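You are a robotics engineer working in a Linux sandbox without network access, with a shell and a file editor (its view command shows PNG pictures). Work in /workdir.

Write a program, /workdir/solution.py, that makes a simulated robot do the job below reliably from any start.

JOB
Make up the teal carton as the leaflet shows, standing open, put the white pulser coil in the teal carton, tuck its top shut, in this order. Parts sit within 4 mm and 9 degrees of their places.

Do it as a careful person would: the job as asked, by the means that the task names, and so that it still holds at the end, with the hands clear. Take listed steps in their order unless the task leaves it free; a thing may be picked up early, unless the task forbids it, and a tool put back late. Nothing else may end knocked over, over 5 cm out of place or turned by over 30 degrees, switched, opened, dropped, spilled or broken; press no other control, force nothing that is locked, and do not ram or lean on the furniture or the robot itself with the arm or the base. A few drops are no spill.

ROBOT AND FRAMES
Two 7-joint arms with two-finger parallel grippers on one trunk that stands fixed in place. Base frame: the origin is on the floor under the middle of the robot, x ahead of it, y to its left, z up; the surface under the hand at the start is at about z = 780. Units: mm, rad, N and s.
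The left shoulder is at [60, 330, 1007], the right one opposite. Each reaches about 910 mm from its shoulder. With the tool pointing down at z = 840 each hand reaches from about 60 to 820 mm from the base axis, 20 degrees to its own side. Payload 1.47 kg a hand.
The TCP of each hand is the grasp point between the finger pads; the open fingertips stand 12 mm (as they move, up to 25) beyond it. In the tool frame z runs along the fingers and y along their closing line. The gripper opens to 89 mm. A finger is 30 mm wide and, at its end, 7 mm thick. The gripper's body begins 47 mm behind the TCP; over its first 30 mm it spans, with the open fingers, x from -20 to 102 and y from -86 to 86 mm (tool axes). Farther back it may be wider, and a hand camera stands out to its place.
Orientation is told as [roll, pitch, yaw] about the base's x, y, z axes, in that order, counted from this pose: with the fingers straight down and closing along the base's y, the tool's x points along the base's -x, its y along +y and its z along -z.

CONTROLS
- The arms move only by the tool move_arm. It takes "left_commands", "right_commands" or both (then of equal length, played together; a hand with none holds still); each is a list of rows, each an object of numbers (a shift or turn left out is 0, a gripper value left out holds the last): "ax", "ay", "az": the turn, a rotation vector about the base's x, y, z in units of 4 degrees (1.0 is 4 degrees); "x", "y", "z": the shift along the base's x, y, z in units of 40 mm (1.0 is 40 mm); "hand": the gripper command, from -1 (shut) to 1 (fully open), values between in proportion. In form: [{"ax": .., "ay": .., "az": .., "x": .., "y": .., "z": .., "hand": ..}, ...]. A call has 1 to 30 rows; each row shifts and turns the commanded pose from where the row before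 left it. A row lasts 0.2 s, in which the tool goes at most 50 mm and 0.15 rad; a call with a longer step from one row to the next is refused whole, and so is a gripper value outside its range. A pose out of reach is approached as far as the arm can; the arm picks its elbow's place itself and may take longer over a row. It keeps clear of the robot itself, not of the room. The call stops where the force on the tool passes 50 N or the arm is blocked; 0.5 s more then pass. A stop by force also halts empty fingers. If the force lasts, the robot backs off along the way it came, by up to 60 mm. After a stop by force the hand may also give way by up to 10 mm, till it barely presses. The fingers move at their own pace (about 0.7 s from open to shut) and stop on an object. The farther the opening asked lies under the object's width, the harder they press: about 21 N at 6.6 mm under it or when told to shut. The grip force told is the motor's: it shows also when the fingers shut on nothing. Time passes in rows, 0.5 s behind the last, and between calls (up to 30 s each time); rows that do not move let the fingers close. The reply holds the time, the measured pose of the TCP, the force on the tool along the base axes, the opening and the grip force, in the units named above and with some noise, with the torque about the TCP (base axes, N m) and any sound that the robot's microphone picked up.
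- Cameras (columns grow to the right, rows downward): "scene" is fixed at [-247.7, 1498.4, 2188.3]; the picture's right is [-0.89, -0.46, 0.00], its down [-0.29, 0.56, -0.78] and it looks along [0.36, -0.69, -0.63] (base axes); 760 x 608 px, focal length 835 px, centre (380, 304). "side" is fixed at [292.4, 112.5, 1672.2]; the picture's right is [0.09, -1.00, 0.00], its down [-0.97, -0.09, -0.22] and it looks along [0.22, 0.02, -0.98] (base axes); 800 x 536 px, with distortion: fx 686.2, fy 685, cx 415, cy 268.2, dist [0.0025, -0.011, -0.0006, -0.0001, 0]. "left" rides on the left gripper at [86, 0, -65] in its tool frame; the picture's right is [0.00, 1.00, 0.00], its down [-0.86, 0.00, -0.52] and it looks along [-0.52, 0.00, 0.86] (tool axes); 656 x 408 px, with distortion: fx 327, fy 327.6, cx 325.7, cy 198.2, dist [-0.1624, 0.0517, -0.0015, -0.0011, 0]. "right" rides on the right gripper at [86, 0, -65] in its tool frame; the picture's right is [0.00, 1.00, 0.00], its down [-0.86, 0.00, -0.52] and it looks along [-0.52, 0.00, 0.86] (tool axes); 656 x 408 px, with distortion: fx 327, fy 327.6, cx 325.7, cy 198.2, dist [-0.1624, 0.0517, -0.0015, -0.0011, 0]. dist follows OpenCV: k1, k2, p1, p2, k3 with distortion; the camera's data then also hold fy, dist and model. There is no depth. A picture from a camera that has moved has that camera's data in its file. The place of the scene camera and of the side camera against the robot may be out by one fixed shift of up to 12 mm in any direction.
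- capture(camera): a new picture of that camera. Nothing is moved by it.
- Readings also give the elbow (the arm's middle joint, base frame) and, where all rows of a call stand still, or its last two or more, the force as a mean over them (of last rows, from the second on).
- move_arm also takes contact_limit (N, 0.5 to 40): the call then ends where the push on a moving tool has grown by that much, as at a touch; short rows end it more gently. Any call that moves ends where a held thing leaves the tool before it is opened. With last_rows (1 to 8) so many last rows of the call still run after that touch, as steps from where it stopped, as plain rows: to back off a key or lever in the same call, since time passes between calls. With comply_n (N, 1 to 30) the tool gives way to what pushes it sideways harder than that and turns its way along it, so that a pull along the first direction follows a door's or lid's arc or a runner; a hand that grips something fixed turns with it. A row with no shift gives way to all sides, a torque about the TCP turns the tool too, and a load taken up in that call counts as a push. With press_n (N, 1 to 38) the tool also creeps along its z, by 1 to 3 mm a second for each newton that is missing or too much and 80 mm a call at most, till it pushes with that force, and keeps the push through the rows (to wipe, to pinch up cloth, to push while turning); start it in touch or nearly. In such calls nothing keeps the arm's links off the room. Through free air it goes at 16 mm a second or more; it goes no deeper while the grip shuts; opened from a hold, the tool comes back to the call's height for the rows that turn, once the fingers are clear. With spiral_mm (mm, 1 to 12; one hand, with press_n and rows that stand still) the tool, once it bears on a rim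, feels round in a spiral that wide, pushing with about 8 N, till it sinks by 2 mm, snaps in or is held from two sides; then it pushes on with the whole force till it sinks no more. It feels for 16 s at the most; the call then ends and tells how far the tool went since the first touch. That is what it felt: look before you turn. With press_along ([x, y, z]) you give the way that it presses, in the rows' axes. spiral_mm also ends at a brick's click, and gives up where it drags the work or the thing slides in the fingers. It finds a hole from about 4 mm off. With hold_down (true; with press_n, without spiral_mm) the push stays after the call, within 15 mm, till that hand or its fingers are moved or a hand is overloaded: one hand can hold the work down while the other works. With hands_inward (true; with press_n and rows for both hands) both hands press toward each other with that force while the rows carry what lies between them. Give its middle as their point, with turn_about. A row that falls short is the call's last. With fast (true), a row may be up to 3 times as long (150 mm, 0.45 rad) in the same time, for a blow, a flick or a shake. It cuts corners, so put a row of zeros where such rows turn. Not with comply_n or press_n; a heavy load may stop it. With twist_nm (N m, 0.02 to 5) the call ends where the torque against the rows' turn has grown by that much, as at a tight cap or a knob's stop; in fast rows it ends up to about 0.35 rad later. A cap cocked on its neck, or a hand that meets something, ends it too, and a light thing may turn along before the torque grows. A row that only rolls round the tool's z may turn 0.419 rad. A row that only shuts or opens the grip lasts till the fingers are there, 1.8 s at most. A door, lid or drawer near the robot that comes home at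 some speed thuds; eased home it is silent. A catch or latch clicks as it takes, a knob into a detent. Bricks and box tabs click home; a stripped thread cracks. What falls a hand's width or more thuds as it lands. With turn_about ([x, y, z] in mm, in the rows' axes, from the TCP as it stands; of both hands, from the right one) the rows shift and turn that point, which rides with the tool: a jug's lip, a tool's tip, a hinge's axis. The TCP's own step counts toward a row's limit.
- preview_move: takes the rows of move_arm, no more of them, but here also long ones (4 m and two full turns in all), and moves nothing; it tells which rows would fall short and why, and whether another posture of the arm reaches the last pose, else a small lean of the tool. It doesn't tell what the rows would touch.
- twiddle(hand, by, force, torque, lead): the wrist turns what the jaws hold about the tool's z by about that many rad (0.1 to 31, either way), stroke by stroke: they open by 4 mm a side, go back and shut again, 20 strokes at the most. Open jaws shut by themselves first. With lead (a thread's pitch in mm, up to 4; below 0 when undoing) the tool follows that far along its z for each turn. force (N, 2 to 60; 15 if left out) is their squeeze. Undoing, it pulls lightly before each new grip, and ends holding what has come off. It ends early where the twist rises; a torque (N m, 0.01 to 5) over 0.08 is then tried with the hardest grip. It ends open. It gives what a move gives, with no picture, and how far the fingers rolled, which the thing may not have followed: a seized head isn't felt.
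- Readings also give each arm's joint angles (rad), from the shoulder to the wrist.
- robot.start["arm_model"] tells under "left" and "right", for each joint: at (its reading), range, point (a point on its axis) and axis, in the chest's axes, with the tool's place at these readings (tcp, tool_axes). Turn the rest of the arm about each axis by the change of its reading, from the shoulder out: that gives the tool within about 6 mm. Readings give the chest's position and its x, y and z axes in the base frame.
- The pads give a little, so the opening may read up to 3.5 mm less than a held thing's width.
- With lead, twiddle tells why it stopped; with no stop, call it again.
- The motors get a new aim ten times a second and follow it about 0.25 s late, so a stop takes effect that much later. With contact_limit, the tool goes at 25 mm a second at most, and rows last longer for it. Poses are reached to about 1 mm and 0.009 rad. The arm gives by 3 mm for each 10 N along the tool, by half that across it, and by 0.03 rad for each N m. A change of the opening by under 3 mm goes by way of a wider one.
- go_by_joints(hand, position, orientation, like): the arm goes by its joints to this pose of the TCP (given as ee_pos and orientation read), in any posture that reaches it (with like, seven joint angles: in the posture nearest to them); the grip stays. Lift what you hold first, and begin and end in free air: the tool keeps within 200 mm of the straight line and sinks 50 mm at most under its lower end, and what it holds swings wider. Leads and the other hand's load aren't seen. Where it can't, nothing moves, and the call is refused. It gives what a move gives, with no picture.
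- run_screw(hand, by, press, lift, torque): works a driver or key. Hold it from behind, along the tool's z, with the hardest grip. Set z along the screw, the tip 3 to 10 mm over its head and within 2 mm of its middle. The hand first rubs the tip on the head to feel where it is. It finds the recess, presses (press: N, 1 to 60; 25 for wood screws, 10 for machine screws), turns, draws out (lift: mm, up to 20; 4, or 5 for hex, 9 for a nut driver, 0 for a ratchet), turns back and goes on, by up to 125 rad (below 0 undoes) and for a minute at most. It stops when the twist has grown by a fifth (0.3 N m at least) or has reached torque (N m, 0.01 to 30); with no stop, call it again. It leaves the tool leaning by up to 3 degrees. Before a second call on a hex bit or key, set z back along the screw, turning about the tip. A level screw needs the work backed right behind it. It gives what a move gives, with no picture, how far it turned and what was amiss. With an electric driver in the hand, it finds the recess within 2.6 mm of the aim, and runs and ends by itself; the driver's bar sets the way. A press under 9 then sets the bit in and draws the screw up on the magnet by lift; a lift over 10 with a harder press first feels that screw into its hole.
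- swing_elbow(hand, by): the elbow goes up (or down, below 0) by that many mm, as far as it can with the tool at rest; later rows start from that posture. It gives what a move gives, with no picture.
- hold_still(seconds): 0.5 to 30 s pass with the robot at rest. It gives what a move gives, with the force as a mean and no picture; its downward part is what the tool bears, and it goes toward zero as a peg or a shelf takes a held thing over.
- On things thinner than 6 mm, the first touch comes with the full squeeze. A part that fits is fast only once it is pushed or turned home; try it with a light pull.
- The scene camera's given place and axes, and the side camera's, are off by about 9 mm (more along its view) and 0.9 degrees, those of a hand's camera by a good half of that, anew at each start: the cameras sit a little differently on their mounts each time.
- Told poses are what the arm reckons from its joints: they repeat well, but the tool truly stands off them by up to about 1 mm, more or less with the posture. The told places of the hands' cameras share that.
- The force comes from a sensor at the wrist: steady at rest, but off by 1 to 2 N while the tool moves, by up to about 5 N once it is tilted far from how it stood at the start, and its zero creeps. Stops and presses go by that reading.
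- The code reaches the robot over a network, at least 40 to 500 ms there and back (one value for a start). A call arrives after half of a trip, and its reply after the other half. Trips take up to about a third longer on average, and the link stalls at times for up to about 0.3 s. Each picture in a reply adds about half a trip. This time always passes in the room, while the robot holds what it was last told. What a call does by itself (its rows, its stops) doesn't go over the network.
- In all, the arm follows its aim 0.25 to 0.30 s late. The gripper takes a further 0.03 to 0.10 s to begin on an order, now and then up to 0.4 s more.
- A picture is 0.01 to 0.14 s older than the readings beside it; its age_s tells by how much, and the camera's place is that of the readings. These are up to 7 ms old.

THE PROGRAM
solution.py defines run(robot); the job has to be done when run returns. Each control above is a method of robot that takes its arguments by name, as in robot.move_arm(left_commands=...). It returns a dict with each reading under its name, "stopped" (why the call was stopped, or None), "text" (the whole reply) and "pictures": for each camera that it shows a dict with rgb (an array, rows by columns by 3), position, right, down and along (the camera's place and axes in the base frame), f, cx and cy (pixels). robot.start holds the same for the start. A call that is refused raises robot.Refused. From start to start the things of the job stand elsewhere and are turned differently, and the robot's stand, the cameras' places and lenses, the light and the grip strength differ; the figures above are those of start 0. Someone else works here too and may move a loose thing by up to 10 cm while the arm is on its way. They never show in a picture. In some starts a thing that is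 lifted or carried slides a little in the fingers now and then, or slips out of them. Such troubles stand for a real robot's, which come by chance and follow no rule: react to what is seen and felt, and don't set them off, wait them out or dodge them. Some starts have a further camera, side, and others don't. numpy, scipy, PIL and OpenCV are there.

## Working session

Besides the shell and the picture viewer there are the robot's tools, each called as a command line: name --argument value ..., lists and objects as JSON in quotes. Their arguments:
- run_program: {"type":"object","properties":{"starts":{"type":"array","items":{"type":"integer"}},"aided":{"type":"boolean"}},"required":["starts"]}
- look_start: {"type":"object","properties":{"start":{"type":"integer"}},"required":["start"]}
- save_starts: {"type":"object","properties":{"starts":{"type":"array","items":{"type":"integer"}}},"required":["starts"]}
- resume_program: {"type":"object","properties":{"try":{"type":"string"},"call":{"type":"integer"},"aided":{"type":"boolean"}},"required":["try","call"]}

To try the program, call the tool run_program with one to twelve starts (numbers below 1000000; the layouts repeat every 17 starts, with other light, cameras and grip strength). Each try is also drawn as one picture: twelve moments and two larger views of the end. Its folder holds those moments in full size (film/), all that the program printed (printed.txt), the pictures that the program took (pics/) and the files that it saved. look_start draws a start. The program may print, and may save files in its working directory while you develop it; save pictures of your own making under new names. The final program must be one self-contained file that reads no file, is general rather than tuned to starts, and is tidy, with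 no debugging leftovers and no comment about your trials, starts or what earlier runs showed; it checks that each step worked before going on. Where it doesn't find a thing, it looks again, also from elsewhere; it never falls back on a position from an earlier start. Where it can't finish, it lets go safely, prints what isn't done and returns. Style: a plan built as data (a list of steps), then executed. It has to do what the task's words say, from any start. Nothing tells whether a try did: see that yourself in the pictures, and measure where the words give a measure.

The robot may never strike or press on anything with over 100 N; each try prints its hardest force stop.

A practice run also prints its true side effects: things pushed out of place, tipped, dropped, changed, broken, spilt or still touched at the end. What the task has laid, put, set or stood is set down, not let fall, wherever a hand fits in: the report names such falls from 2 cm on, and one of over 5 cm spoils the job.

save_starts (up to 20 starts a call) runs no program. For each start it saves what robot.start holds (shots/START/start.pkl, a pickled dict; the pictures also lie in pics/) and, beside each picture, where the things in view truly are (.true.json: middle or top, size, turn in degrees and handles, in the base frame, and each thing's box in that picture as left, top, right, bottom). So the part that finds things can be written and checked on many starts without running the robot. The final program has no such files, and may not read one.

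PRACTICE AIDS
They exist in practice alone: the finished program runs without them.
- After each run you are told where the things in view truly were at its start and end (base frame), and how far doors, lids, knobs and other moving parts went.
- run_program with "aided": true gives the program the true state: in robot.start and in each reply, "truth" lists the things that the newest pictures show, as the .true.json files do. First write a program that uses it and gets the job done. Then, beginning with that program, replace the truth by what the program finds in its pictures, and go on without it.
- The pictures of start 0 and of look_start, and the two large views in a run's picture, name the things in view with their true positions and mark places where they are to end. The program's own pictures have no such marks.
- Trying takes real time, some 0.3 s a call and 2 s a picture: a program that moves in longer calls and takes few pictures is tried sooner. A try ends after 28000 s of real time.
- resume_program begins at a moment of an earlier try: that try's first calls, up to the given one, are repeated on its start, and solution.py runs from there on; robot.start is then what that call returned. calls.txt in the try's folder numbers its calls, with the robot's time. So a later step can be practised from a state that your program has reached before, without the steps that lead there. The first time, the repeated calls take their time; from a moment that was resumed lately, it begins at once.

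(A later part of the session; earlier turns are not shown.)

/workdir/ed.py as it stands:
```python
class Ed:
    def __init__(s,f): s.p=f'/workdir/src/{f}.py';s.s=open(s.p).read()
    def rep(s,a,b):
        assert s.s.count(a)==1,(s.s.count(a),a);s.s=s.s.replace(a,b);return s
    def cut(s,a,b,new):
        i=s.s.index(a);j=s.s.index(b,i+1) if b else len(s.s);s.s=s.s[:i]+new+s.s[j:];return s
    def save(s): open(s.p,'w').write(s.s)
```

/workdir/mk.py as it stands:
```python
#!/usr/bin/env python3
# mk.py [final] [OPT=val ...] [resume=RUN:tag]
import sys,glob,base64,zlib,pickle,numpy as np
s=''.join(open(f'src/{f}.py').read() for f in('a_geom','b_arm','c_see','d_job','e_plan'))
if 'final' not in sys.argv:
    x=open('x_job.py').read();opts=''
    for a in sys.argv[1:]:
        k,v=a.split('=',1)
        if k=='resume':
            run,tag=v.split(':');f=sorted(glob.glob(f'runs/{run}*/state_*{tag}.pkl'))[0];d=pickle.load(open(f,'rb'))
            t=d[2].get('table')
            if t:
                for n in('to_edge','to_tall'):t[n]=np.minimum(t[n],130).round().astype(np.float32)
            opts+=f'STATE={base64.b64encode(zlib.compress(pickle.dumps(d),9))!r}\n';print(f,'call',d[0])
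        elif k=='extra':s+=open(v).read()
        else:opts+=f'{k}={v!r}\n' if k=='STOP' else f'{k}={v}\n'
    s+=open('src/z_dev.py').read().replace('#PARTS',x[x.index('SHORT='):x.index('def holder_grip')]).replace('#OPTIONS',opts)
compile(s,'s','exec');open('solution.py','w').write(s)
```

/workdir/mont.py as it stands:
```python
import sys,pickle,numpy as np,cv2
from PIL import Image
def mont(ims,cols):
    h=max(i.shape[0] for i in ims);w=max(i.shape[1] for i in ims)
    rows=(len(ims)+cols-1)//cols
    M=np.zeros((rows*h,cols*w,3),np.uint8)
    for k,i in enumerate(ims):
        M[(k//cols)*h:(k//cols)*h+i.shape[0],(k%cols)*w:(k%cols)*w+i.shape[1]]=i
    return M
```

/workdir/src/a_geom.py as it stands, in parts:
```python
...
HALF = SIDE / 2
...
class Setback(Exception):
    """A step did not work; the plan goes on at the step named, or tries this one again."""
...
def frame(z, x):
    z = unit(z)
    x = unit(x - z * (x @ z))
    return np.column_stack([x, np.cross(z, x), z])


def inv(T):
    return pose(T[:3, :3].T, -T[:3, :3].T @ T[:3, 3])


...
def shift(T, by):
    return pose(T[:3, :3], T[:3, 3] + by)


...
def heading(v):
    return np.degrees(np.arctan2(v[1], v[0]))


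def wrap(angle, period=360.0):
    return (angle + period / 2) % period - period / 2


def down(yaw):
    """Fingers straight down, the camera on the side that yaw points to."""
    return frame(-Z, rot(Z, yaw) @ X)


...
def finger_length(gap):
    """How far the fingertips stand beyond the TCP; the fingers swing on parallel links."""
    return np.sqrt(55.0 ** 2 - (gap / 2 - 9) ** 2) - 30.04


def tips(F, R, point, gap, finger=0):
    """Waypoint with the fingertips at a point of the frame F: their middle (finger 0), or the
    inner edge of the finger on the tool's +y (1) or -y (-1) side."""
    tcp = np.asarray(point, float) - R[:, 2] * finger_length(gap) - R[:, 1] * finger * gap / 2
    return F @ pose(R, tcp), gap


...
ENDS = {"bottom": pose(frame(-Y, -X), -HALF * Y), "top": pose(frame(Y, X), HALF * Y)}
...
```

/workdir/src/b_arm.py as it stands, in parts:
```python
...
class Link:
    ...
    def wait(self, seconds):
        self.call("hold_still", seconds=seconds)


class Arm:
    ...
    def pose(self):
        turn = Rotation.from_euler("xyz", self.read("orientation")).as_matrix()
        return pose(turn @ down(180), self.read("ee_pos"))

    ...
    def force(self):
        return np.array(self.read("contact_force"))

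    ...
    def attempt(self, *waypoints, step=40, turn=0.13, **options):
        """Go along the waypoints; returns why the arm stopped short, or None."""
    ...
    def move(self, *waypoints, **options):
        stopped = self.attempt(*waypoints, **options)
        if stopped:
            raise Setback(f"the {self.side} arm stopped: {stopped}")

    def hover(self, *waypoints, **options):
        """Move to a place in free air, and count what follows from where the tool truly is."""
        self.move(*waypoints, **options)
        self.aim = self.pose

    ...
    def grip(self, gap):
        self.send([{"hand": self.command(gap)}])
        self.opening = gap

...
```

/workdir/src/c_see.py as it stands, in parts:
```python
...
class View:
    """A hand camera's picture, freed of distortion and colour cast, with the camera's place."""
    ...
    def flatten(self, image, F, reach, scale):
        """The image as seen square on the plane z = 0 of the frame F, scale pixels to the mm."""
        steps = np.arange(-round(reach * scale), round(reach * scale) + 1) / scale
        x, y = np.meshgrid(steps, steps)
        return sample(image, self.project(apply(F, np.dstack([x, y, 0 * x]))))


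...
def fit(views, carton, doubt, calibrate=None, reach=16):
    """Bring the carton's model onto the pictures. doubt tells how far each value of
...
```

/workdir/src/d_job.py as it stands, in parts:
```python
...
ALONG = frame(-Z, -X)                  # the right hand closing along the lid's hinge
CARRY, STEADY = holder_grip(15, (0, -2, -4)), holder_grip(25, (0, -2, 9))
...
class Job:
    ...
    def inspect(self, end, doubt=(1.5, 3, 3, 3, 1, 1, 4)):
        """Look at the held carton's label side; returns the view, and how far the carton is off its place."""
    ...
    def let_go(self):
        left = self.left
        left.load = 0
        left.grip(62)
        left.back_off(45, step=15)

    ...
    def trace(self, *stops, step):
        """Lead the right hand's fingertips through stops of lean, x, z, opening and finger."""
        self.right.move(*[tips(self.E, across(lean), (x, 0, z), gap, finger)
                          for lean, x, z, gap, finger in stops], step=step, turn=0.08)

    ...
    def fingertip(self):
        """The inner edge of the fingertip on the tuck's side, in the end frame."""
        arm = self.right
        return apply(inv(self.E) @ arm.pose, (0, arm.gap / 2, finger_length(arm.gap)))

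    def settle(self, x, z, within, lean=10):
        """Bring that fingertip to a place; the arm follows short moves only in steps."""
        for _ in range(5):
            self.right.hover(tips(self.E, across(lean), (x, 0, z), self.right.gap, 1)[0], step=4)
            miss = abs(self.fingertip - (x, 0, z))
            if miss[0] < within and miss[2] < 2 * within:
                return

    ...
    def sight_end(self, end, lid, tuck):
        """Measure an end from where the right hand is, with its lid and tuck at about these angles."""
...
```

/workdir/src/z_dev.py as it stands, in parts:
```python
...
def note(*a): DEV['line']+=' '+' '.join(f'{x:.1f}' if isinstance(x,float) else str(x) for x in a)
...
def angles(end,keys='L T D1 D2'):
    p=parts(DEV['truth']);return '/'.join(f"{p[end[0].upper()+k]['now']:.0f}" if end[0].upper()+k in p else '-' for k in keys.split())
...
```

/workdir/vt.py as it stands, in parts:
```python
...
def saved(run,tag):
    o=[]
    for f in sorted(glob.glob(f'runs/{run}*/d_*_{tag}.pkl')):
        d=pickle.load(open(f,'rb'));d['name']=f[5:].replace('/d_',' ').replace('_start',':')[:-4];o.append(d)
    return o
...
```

View /workdir/v/a.png

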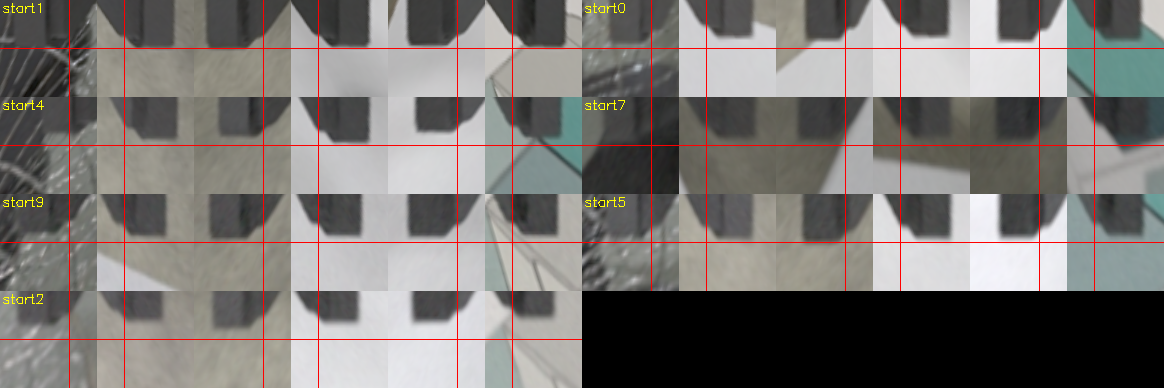

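```bash
cd /workdir && python3 - <<'E'
from ed import Ed
e=Ed('c_see')
e.rep('''# ---------------------------------------------------------------- the carton in pictures
''','''def finger_miss(views, T, gap):
    """How much longer than they are the fingers look, with the TCP at T in the last view."""
    misses = []
    for side in (-1, 1):
        tip = inv(views[-1].told) @ T @ pose(frame(X, Y), (15, side * (gap / 2 + 4), finger_length(gap) - BEVEL))
        shade = sum(view.flatten(np.log(view.rgb.mean(2) + 15), view.told @ tip, 5, 6)[:, 21:40].mean(1)
                    for view in views)
        misses.append(np.argmax(shade[6:] - shade[:-6]) / 6 - 4.5)
    return np.mean(misses)


# ---------------------------------------------------------------- the carton in pictures
''').save()
Ed('a_geom').rep('''MOUNT_DOUBT =''','''BEVEL = 1.2              # of the fingertips' corners
MOUNT_DOUBT =''').save()
e=Ed('d_job')
e.rep('''        self.carton = blank
        return views
''','''        arm.mount[:3] -= finger_miss(views, arm.pose, arm.gap) * arm.pose[:3, 2] @ views[-1].told[:3, :3]
        self.carton = fit(views, blank, (2, 2, 2, 1, 1, 1, 1, 3), reach=4)[0]
''')
e.cut('    def let_go(self)','    def sight_standing','''    def let_go(self):
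        """Open the left hand and draw it out level, from under the lid."""
        left = self.left
        left.load = 0
        left.grip(62)
        T = pose(left.aim[:3, :3], [*left.aim[:2, 3], (self.carton.K @ STEADY)[2, 3]])
        out = self.carton.K[:3, 2]
        left.hover(T, shift(T, 22 * out), shift(T, 45 * out + 8 * Z), step=8)

''')
e.rep('''        left.attempt(shift(T, -6 * Z), step=1, contact_limit=2.5)''','''        left.attempt(shift(T, -6 * Z), step=1, contact_limit=3.5)''')
e.rep('''        left.hover((shift(T, -50 * T[:3, 2]), 62))
        left.move(T, step=10)
''','''        out = self.carton.K[:3, 2]
        left.hover((shift(T, 45 * out + 10 * Z), 62))
        left.move(shift(T, 18 * out), T, step=10)
''')
e.rep('tips(E, ALONG, (3, 0, 2), 8), tips(E, ALONG, (3, 0, -0.3), 8), step=4','tips(E, ALONG, (3, 0, 3), 8), tips(E, ALONG, (3, 0, 0.8), 8), step=4')
e.cut('    def tuck(self, end)','    # ------------------------------------------------------------ the coil','''    def bring_lid_over(self):
        """One finger lifts the lid along its arc and tips it over while the other holds the dust flaps down."""
        self.trace((-4, -74, 58, 86, -1), step=25)
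        self.right.grip(86)
        self.trace((-4, -74, -2, 86, -1), step=10)
        self.trace((-3, -63.8, 2.5, 79, -1), (-2, -60.5, 11, 79, -1), (0, -54.5, 19, 71, -1),
                   (0, -43.5, 26, 58, -1), (4, -26, 28, 42, -1), (12, 14, 3, 42, 1), step=5)
        self.trace((15, 14, 3, 30.5, 1), step=2.5)
        self.trace((13, -4, 22, 30.5, -1), (10, 0, 16.5, 34, -1), (3, -1, 10.8, 34, -1), step=4)

    def funnel(self):
        """One finger presses the lid down while the other guides the tuck, set further in each
        time until the tuck finds the opening; tells whether it has."""
        arm = self.right
        self.trace((3, -1.3, 10.8, 29, -1), (3, -1.3, 10.8, 24, -1), step=3)
        for x in (21.3, 20.75, 20.2, 19.65):
            self.settle(x, 6.2, 0.35)
            rest = arm.force[2]
            arm.move(shift(arm.aim, (2.4 - self.fingertip[2]) * Z), step=1.5)
            note(f'F{arm.force[2] - rest:.1f}')
            self.trace((2.5, max(x + 0.3, 21), 2.4, 24, 1), step=1.5)
            note(f'F{arm.force[2] - rest:.1f}')
            if arm.force[2] - rest < 2.5:
                return True
            self.trace((10, x + 0.3, 6.2, 24, 1), step=3)
        return False

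    def unbend(self):
        """Lead the lid back by the tuck's edge, and push that edge outward: the tuck opens again."""
        self.trace((5, 26, 12, 30, 1), (0, 26, 50, 30, 1), (0, 33, 45, 6.5, -1), (0, 33, 3, 6.5, -1), step=10)
        path = ((0, 20, 3), (0, 12, 8), (0, 3.5, 21), (3, -12.7, 30), (8, -31, 30), (12, -45, 23),
                (15, -53, 13.5), (15, -65, 20.5))
        self.trace(*[(lean, x + 7, z, 6.5, -1) for lean, x, z in path], step=5)
        self.link.wait(1)
        self.trace((15, -50, 25, 6.5, -1), (5, -35, 65, 6.5, -1), step=10)

    def tuck(self, end):
        arm = self.right
        self.bring_lid_over()
        self.sight_end(end, 64, getattr(self.carton, end)[1])
        arm.clicked = False
        if not self.funnel():
            self.unbend()
            self.carton = replace(self.carton, **{end: (-45, 70, 80)})
            self.inspect(end)
            raise Setback("the tuck has not found the opening")
        self.trace((5, 25, 2.5, 24, 1), (3, 5, 4, 24, -1), (0, 6, 1, 24, -1), step=2)
        self.trace((0, 8, 60, 24, -1), step=15)
        self.carton = replace(self.carton, **{end: (90, 90, 90)})
        view = self.inspect(end, (1.5, 1.5, 2, 2, 1, 1, 2))[0]
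        beyond = view.flatten(view.ink, self.carton.K @ ENDS[end] @ pose(p=(HALF + 7, 0, 1)), 4, 1)
        if not arm.clicked or beyond.mean() > 0.3:
            raise Setback("the tuck has not gone in", "give up")

''')
# coil: gripped across its width
e.rep('first = wrap(heading(self.coil[:3, 0]) + 90 + 30, 180) - 30','first = wrap(heading(self.coil[:3, 0]) + 30, 180) - 30')
e.rep('Ways to take the coil by its ends','Ways to take the coil by its sides')
e.rep('''            if score < 0.14:
                arm.hover(shift(arm.aim, 90 * Z))''','''            if score < (0.07 if np.linalg.norm(off[:3, 3]) < slack else 0.14):
                arm.hover(shift(arm.aim, 90 * Z))''')
e.rep('''        if abs(arm.gap - 22) > 3:''','''        if abs(arm.gap - COIL_WIDE) > 3:''')
e.rep('arm.load = 22','arm.load = COIL_WIDE - 1')
e.s=e.s.replace('22.7','COIL_WIDE').replace('arm.grip(27)','arm.grip(COIL_WIDE + 4)').replace('(0, -30, 60), 27)','(0, -30, 60), arm.opening)')
e.rep('if score < 0.14 or arm.gap < 19:','if arm.gap < COIL_WIDE - 4:')
e.rep('slid = E[:3, 1] @ (F - pins)[:3, 3]','slid = E[:3, 1] @ (F - pins)[:3, 3] * (score > 0.08)')
e.save()
Ed('a_geom').rep("COIL_TOP = 17.7          # height of the coil's white block","COIL_WIDE = 24.0         # width of the coil's white block").save()
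e=Ed('z_dev')
e.rep("wrap(c['yaw']-heading(K[:3,0]),180).round()","wrap(c['yaw']-heading(K[:3,0]),90).round()")
e.rep("angles('top'))","angles('top'),angles('bottom'))")
e.save()
E
cat > t7.py <<'E'
from vt import *
for run in('044_start1','048_start0','048_start4','049_start7','049_start9','049_start5','049_start2'):
    ds=saved(run,'survey');m=ds[-1]['mount'].copy();vs=[View(d['pic'],m) for d in ds[:3]];T=ds[2]['right']
    a=finger_miss(vs,T,88.8);m[:3]-=a*T[:3,2]@vs[-1].told[:3,:3];b=finger_miss(vs,T,88.8)
    m=saved(run,'open_blank')[0]['mount'];ds=saved(run,'sight_blank');vs=[View(d['pic'],m) for d in ds]
    print(run,round(a,2),round(b,2),'left',finger_miss(vs,ds[-1]['left'],88.8).round(2))
E
python3 t7.py; grep -n COIL_TOP src/*.py; ./mk.py PEEK=1 resume=049_start9:pick_coil
```

```text
044_start1 0.83 0.0 left -0.08
048_start0 -0.08 -0.08 left 0.67
048_start4 -0.67 0.0 left 0.25
049_start7 -0.17 0.0 left -0.5
049_start9 0.25 0.0 left -2.17
049_start5 0.0 0.0 left -0.67
049_start2 -2.25 0.0 left -0.33
runs/049_start9/state_0133_pick_coil.pkl call 133
```

```bash
cd /workdir && wc -l src/*.py && cat mk.py
```

```text
  124 src/a_geom.py
  134 src/b_arm.py
  347 src/c_see.py
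  534 src/d_job.py
   52 src/e_plan.py
   86 src/z_dev.py
 1277 total
#!/usr/bin/env python3
# mk.py [final] [OPT=val ...] [resume=RUN:tag]
import sys,glob,base64,zlib,pickle,numpy as np
s=''.join(open(f'src/{f}.py').read() for f in('a_geom','b_arm','c_see','d_job','e_plan'))
if 'final' not in sys.argv:
    x=open('x_job.py').read();opts=''
    for a in sys.argv[1:]:
        k,v=a.split('=',1)
        if k=='resume':
            run,tag=v.split(':');f=sorted(glob.glob(f'runs/{run}*/state_*{tag}.pkl'))[0];d=pickle.load(open(f,'rb'))
            t=d[2].get('table')
            if t:
                for n in('to_edge','to_tall'):t[n]=np.minimum(t[n],130).round().astype(np.float32)
            opts+=f'STATE={base64.b64encode(zlib.compress(pickle.dumps(d),9))!r}\n';print(f,'call',d[0])
        elif k=='extra':s+=open(v).read()
        else:opts+=f'{k}={v!r}\n' if k=='STOP' else f'{k}={v}\n'
    s+=open('src/z_dev.py').read().replace('#PARTS',x[x.index('SHORT='):x.index('def holder_grip')]).replace('#OPTIONS',opts)
compile(s,'s','exec');open('solution.py','w').write(s)
```

```bash
cd /workdir && cat src/a_geom.py src/b_arm.py src/e_plan.py src/z_dev.py
```

```text
"""Make up a reverse tuck end carton, put the pulser coil in and tuck the top shut.

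The left hand opens the flat blank and holds the carton, the right hand works its flaps.

Carton frame: origin in the middle, x toward the front (the panel with the bottom lid),
y toward the top, z toward the side that the left hand comes from.
End frame: origin in the middle of an opening, z out of it, x from the lid's hinge toward
the side where the tuck goes in, y away from the left hand.
Units: mm, degrees and N.
"""
import re
from collections import Counter, namedtuple
from dataclasses import dataclass, replace
from itertools import chain, islice, product

import cv2
import numpy as np
from scipy.spatial.transform import Rotation

TABLE = 780.0            # height of the table
SIDE = 44.0              # the carton is a cube
HALF = SIDE / 2
LID, TUCK, FLAP = 43.0, 13.3, 21.4
CARD = 0.3               # half the thickness of the card
REST = 16.5              # the blank lies this high on its rest
COIL_WIDE = 24.0         # width of the coil's white block
PIN, PIN_TOP = 9.7, 19.0  # its copper pins: how far from the middle, how high
OPEN = 88.8              # widest opening of a gripper
BEVEL = 1.2              # of the fingertips' corners
MOUNT_DOUBT = (3, 3, 8, 0.4, 0.4, 0.4)   # how far a hand camera may sit off its told place
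X, Y, Z = np.eye(3)


class Setback(Exception):
    """A step did not work; the plan goes on at the step named, or tries this one again."""

    def __init__(self, what, back_to=None):
        super().__init__(what)
        self.back_to = back_to


# ---------------------------------------------------------------- geometry

def unit(v):
    v = np.asarray(v, float)
    return v / np.linalg.norm(v)


def rot(axis, degrees):
    return cv2.Rodrigues(unit(axis) * np.radians(degrees))[0]


def rotvec(R):
    return Rotation.from_matrix(R).as_rotvec()


def pose(R=np.eye(3), p=(0, 0, 0)):
    T = np.eye(4)
    T[:3, :3], T[:3, 3] = R, p
    return T


def frame(z, x):
    z = unit(z)
    x = unit(x - z * (x @ z))
    return np.column_stack([x, np.cross(z, x), z])


def inv(T):
    return pose(T[:3, :3].T, -T[:3, :3].T @ T[:3, 3])


def apply(T, points):
    return np.asarray(points, float) @ T[:3, :3].T + T[:3, 3]


def shift(T, by):
    return pose(T[:3, :3], T[:3, 3] + by)


def nudge(change):
    """The motion given by a shift and a rotation vector in degrees."""
    return pose(cv2.Rodrigues(np.radians(change[3:6]))[0], change[:3])


def about(point, axis, degrees):
    """The motion that turns things about a line."""
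    R = rot(axis, degrees)
    return pose(R, point - R @ point)


def heading(v):
    return np.degrees(np.arctan2(v[1], v[0]))


def wrap(angle, period=360.0):
    return (angle + period / 2) % period - period / 2


def down(yaw):
    """Fingers straight down, the camera on the side that yaw points to."""
    return frame(-Z, rot(Z, yaw) @ X)


def level(K):
    """The frame on the table under a lying carton, with y toward its top."""
    return pose(rot(Z, heading(K[:3, 1]) - 90), [*K[:2, 3], TABLE])


def finger_length(gap):
    """How far the fingertips stand beyond the TCP; the fingers swing on parallel links."""
    return np.sqrt(55.0 ** 2 - (gap / 2 - 9) ** 2) - 30.04


def tips(F, R, point, gap, finger=0):
    """Waypoint with the fingertips at a point of the frame F: their middle (finger 0), or the
    inner edge of the finger on the tool's +y (1) or -y (-1) side."""
    tcp = np.asarray(point, float) - R[:, 2] * finger_length(gap) - R[:, 1] * finger * gap / 2
    return F @ pose(R, tcp), gap


BASE = pose()
ENDS = {"bottom": pose(frame(-Y, -X), -HALF * Y), "top": pose(frame(Y, X), HALF * Y)}
FOLDS = {"top": slice(7, 9), "bottom": slice(9, 11)}   # their places among a carton's changes


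# ---------------------------------------------------------------- the arms

class Link:
    """The robot and its newest readings."""

    def __init__(self, robot):
        self.robot = robot
        self.reading = robot.start

    def call(self, control, **arguments):
        try:
            self.reading = getattr(self.robot, control)(**arguments)
        except self.robot.Refused as refusal:
            raise Setback(f"{control} was refused: {refusal}") from refusal
        return self.reading["stopped"]

    def wait(self, seconds):
        self.call("hold_still", seconds=seconds)


class Arm:
    """One arm. Waypoints are poses of the TCP, or pairs of a pose and an opening."""
    SHORT = "it fell short"

    def __init__(self, link, side):
        self.link, self.side = link, side
        self.aim = self.pose
        self.opening = self.gap
        self.mount = np.zeros(6)       # how the camera sits off its told place
        self.clicked = False
        self.load = 0                  # width of the thing held

    def read(self, name):
        return self.link.reading[f"{self.side}_{name}"]

    @property
    def pose(self):
        turn = Rotation.from_euler("xyz", self.read("orientation")).as_matrix()
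        return pose(turn @ down(180), self.read("ee_pos"))

    @property
    def gap(self):
        return self.read("finger_gap")

    @property
    def force(self):
        return np.array(self.read("contact_force"))

    def look(self, *waypoints):
        """A picture from the end of these waypoints, or from as near to it as the arm reaches."""
        stopped = self.attempt(*waypoints)
        if stopped not in (None, self.SHORT):
            raise Setback(f"the {self.side} arm stopped: {stopped}")
        if waypoints:
            self.aim = self.pose
        return View(self.link.robot.capture(camera=self.side)["pictures"][self.side], self.mount)

    def rows(self, waypoints, step, turn):
        """Rows of move_arm along the waypoints, each with the pose and opening it ends at."""
        rows, T, gap = [], self.aim, self.opening
        for waypoint in waypoints:
            goal, goal_gap = waypoint if isinstance(waypoint, tuple) else (waypoint, gap)
            way, spin = goal[:3, 3] - T[:3, 3], rotvec(goal[:3, :3] @ T[:3, :3].T)
            n = int(np.ceil(max(np.linalg.norm(way) / step, np.linalg.norm(spin) / turn, 1)))
            values = np.r_[way / 40, np.degrees(spin) / 4] / n
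            for part in np.arange(1, n + 1) / n:
                row = dict(zip(("x", "y", "z", "ax", "ay", "az"), values.tolist()))
                opening = gap + (goal_gap - gap) * part
                if goal_gap != gap:
                    row["hand"] = self.command(opening)
                there = pose(cv2.Rodrigues(spin * part)[0] @ T[:3, :3], T[:3, 3] + way * part)
                rows.append((row, there, opening))
            T, gap = goal, goal_gap
        return rows

    @staticmethod
    def command(gap):
        return float(np.clip(gap / 44.5 - 1, -1, 1))

    def attempt(self, *waypoints, step=40, turn=0.13, **options):
        """Go along the waypoints; returns why the arm stopped short, or None."""
        rows = self.rows(waypoints, step, turn)
        while rows:
            batch = rows[:30]
            stopped = self.send([row for row, _, _ in batch], **options)
            if not stopped:
                _, self.aim, self.opening = batch[-1]
                rows = rows[30:]
                if np.linalg.norm((self.pose - self.aim)[:3, 3]) < 6:
                    continue
                stopped = self.SHORT
            self.aim = self.pose
            row = re.search(r"row (\d+)", stopped)
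            if "held thing left" not in stopped or not row:
                return stopped
            # Flaps that slip off the fingers cause this stop too; a real loss shows in the opening.
            if self.load and self.gap < self.load - 3:
                return stopped
            rest = rows[min(int(row.group(1)), len(rows)) - 1:]
            rows = self.rows([(T, gap) for _, T, gap in rest], step, turn)
        return None

    def send(self, rows, **options):
        stopped = self.link.call("move_arm", **{f"{self.side}_commands": rows}, **options)
        self.clicked |= "click" in self.link.reading["text"]
        return stopped

    def move(self, *waypoints, **options):
        stopped = self.attempt(*waypoints, **options)
        if stopped:
            raise Setback(f"the {self.side} arm stopped: {stopped}")

    def hover(self, *waypoints, **options):
        """Move to a place in free air, and count what follows from where the tool truly is."""
        self.move(*waypoints, **options)
        self.aim = self.pose

    def back_off(self, distance, **options):
        self.hover(shift(self.aim, -self.aim[:3, 2] * distance), **options)

    def grip(self, gap):
        self.send([{"hand": self.command(gap)}])
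        self.opening = gap

    def swing(self, T, posture):
        """Go to a pose high in free air by the joints, in about the posture given."""
        angles = Rotation.from_matrix(T[:3, :3] @ down(180).T).as_euler("xyz")
        stopped = self.link.call("go_by_joints", hand=self.side, position=T[:3, 3].tolist(),
                                 orientation=angles.tolist(), like=list(posture))
        self.aim = self.pose
        if stopped:
            raise Setback(f"the {self.side} arm stopped: {stopped}")


# ---------------------------------------------------------------- the plan

Step = namedtuple("Step", "name action arguments", defaults=((),))

PLAN = [
    Step("find the blank", Job.find_blank),
    Step("survey the table", Job.survey),
    Step("measure the blank", Job.sight_blank),
    Step("open the blank", Job.open_blank),
    Step("lift the carton", Job.lift_tube),
    Step("square the carton", Job.square),
    Step("crease the bottom tuck", Job.crease, ("bottom",)),
    Step("fold the bottom dust flaps", Job.pinch_flaps),
    Step("tuck the bottom shut", Job.tuck, ("bottom",)),
    Step("turn the carton over", Job.turn_over),
    Step("crease the top tuck", Job.crease, ("top",)),
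    Step("lay the top lid back", Job.lay_back),
    Step("stand the carton", Job.stand),
    Step("pick up the coil", Job.pick_coil),
    Step("put the coil in", Job.put_coil),
    Step("steady the carton", Job.steady),
    Step("fold the top dust flaps", Job.push_flaps),
    Step("tuck the top shut", Job.tuck, ("top",)),
    Step("let go", Job.finish),
]
TRIES = 3


def execute(job, index=0):
    names = [step.name for step in PLAN]
    failures = Counter()
    while index < len(PLAN):
        step = PLAN[index]
        try:
            step.action(job, *step.arguments)
            index += 1
        except Setback as setback:
            print(f"{step.name}: {setback}")
            failures[index] += 1
            if failures[index] >= TRIES or setback.back_to == "give up":
                job.give_up()
                print("Not done:", ", ".join(names[index:]))
                return
            job.clear_hands()
            index = names.index(setback.back_to or step.name)
    print("The coil is in the carton, and the carton is shut.")


def run(robot):
    execute(Job(robot))


# ======== dev overlay
import pickle,base64,sys
np.set_printoptions(precision=1,suppress=True,linewidth=170)
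#PARTS
LOG=[]
DEV=dict(calls=0,tag='',n=0,truth=None,line='',job=None)
def err(K,T): D=inv(T)@K;return np.r_[D[:3,3],np.degrees(rotvec(D[:3,:3]))]
def note(*a): DEV['line']+=' '+' '.join(f'{x:.1f}' if isinstance(x,float) else str(x) for x in a)
class Spy:
    def __init__(s,robot): s.r=robot;s.start=robot.start;s.Refused=robot.Refused
    def __getattr__(s,n):
        def f(**k):
            DEV['calls']+=1;o=getattr(s.r,n)(**k)
            if n=='capture':
                j=DEV['job'];DEV['truth']=o.get('truth');DEV['n']+=1
                pickle.dump(dict(pic=o['pictures'][k['camera']],truth=o.get('truth'),left=j.left.pose,right=j.right.pose,side=k['camera'],gaps=(j.left.gap,j.right.gap),mount=getattr(j,k['camera']).mount.copy(),carton=j.carton and vars(j.carton)),open(f"d_{DEV['calls']:04d}_{DEV['tag']}.pkl",'wb'))
            elif o.get('stopped') and 'held thing' not in o['stopped'] and DEV['tag']!='stand':note('<'+o['stopped'][:60]+'>')
            LOG.append((DEV['calls'],DEV['tag'],n,k,{a:b for a,b in o.items() if a not in('pictures','truth')}))
            return o
        return f
def angles(end,keys='L T D1 D2'):
    p=parts(DEV['truth']);return '/'.join(f"{p[end[0].upper()+k]['now']:.0f}" if end[0].upper()+k in p else '-' for k in keys.split())
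_fit=fit
def fit(views,carton,doubt,calibrate=None,reach=16):
    c,q=_fit(views,carton,doubt,calibrate,reach);p=parts(DEV['truth']);K=true_pose(p)
    if VERBOSE and reach!=5 and K is not None:note(f'q{q:.2f}',err(c.K,K).round(1).tolist().__str__().replace(' ',''),f"S{c.corner:.0f}/{p['S']['now'] if 'S' in p else -1:.0f}")
    elif reach!=5 and (q<.65 or K is not None and c.corner>30 and abs(err(c.K,K)[:3]).max()>2.2):note(f'q{q:.2f}',err(c.K,K).round(0).astype(int) if K is not None else '')
    return c,q
def wrap_step(step):
    def action(job,*a):
        DEV['tag']=step.action.__name__+''.join(x[0] for x in a)
        pickle.dump((DEV['calls'],step.name,{k:(vars(v) if k in('carton','table') and v else v) for k,v in vars(job).items() if k not in('link','left','right','views')},[{k:v for k,v in vars(x).items() if k!='link'} for x in(job.left,job.right)]),open(f"state_{DEV['calls']:04d}_{DEV['tag']}.pkl",'wb'))
        c0=DEV['calls']
        try:
            r=step.action(job,*a);n=step.action.__name__
            if n=='survey':note('spot',job.spot[:2,3],round(heading(job.spot[:3,0])),'mount',job.right.mount[:3])
            if n=='crease':note('saw %.0f/%.0f'%getattr(job.carton,a[0])[:2],'true',angles(a[0],'L T'))
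            if n=='feel':note(apply(inv(job.carton.K@ENDS[a[0]]),job.E[:3,3])[[0,2]])
            if n=='tuck':note(angles(a[0]))
            if n in('put_coil','finish','pick_coil','survey') and 'coil' in parts(DEV['truth']):
                c=parts(DEV['truth'])['coil'];K=true_pose(parts(DEV['truth']))
                if n=='put_coil' and K is not None:note('in K',apply(inv(K),c['centre']),wrap(c['yaw']-heading(K[:3,0]),90).round(),c['tilt'],'seen',apply(inv(K),job.coil[:3,3])[[0,2]],angles('top'),angles('bottom'))
                elif n!='finish':note('coil err',job.coil[:2,3]-c['centre'][:2])
            return r
        finally:
            if DEV['line']:print(f"{c0} {DEV['tag']}:{DEV['line']}");DEV['line']=''
            if STOP==DEV['tag']:raise SystemExit
    return step._replace(action=action)
_settle=Job.settle
def settle(s,x,z,within,lean=10):
    if z==6.2 and PEEK:s.link.robot.capture(camera='right');note(f"{x:.1f}:{angles(DEV['tag'][-1],'L T')}")
    elif z==6.2:note(f'{x:.1f}')
    _settle(s,x,z,within,lean)
Job.settle=settle
_att=Arm.attempt
def attempt(s,*w,**o):
    r=_att(s,*w,**o)
    if r=='it fell short':
        T=w[-1][0] if isinstance(w[-1],tuple) else w[-1];note('short',T[:3,3].round(),round(heading(T[:3,0])),(s.pose-T)[:3,3].round(),np.array(s.read('joint angles')))
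    return r
Arm.attempt=attempt
_se=Job.sight_end
def sight_end(s,end,*a):
    K=s.carton.K;q=_se(s,end,*a);T=true_pose(parts(DEV['truth']));f=lambda K:str(err(K@ENDS[end],s.E).round(1)[[0,1,2,5]].tolist()).replace(' ','')
    note(f'[V q{q:.2f} was',f(K),'true',f(T) if T is not None else '','%.0f/%.0f'%getattr(s.carton,end)[:2],angles(end),f'S{s.carton.corner:.0f}]');return q
Job.sight_end=sight_end
VERBOSE,PEEK,STOP,STATE=0,0,'',None
#OPTIONS
PLAN=[wrap_step(s) for s in PLAN]
def run(robot):
    resumed=STATE and robot.start['clock']>0
    if resumed:robot.start.setdefault('pictures',{})
    job=DEV['job']=Job(Spy(robot));index=0;DEV['truth']=robot.start.get('truth')
    if resumed:
        DEV['calls'],name,state,arms=pickle.loads(__import__('zlib').decompress(base64.b64decode(STATE)));index=[s.name for s in PLAN].index(name)
        for k,v in state.items():
            if k=='carton' and v:v=Carton(**v)
            if k=='table' and v:t=TableMap.__new__(TableMap);vars(t).update(v);v=t
            setattr(job,k,v)
        for a,d in zip((job.left,job.right),arms):vars(a).update(d)
    try:execute(job,index)
    except SystemExit:pass
    finally:pickle.dump(LOG,open('log.pkl','wb'))
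    print('calls',DEV['calls'],'t',round(job.link.reading['clock']))
```

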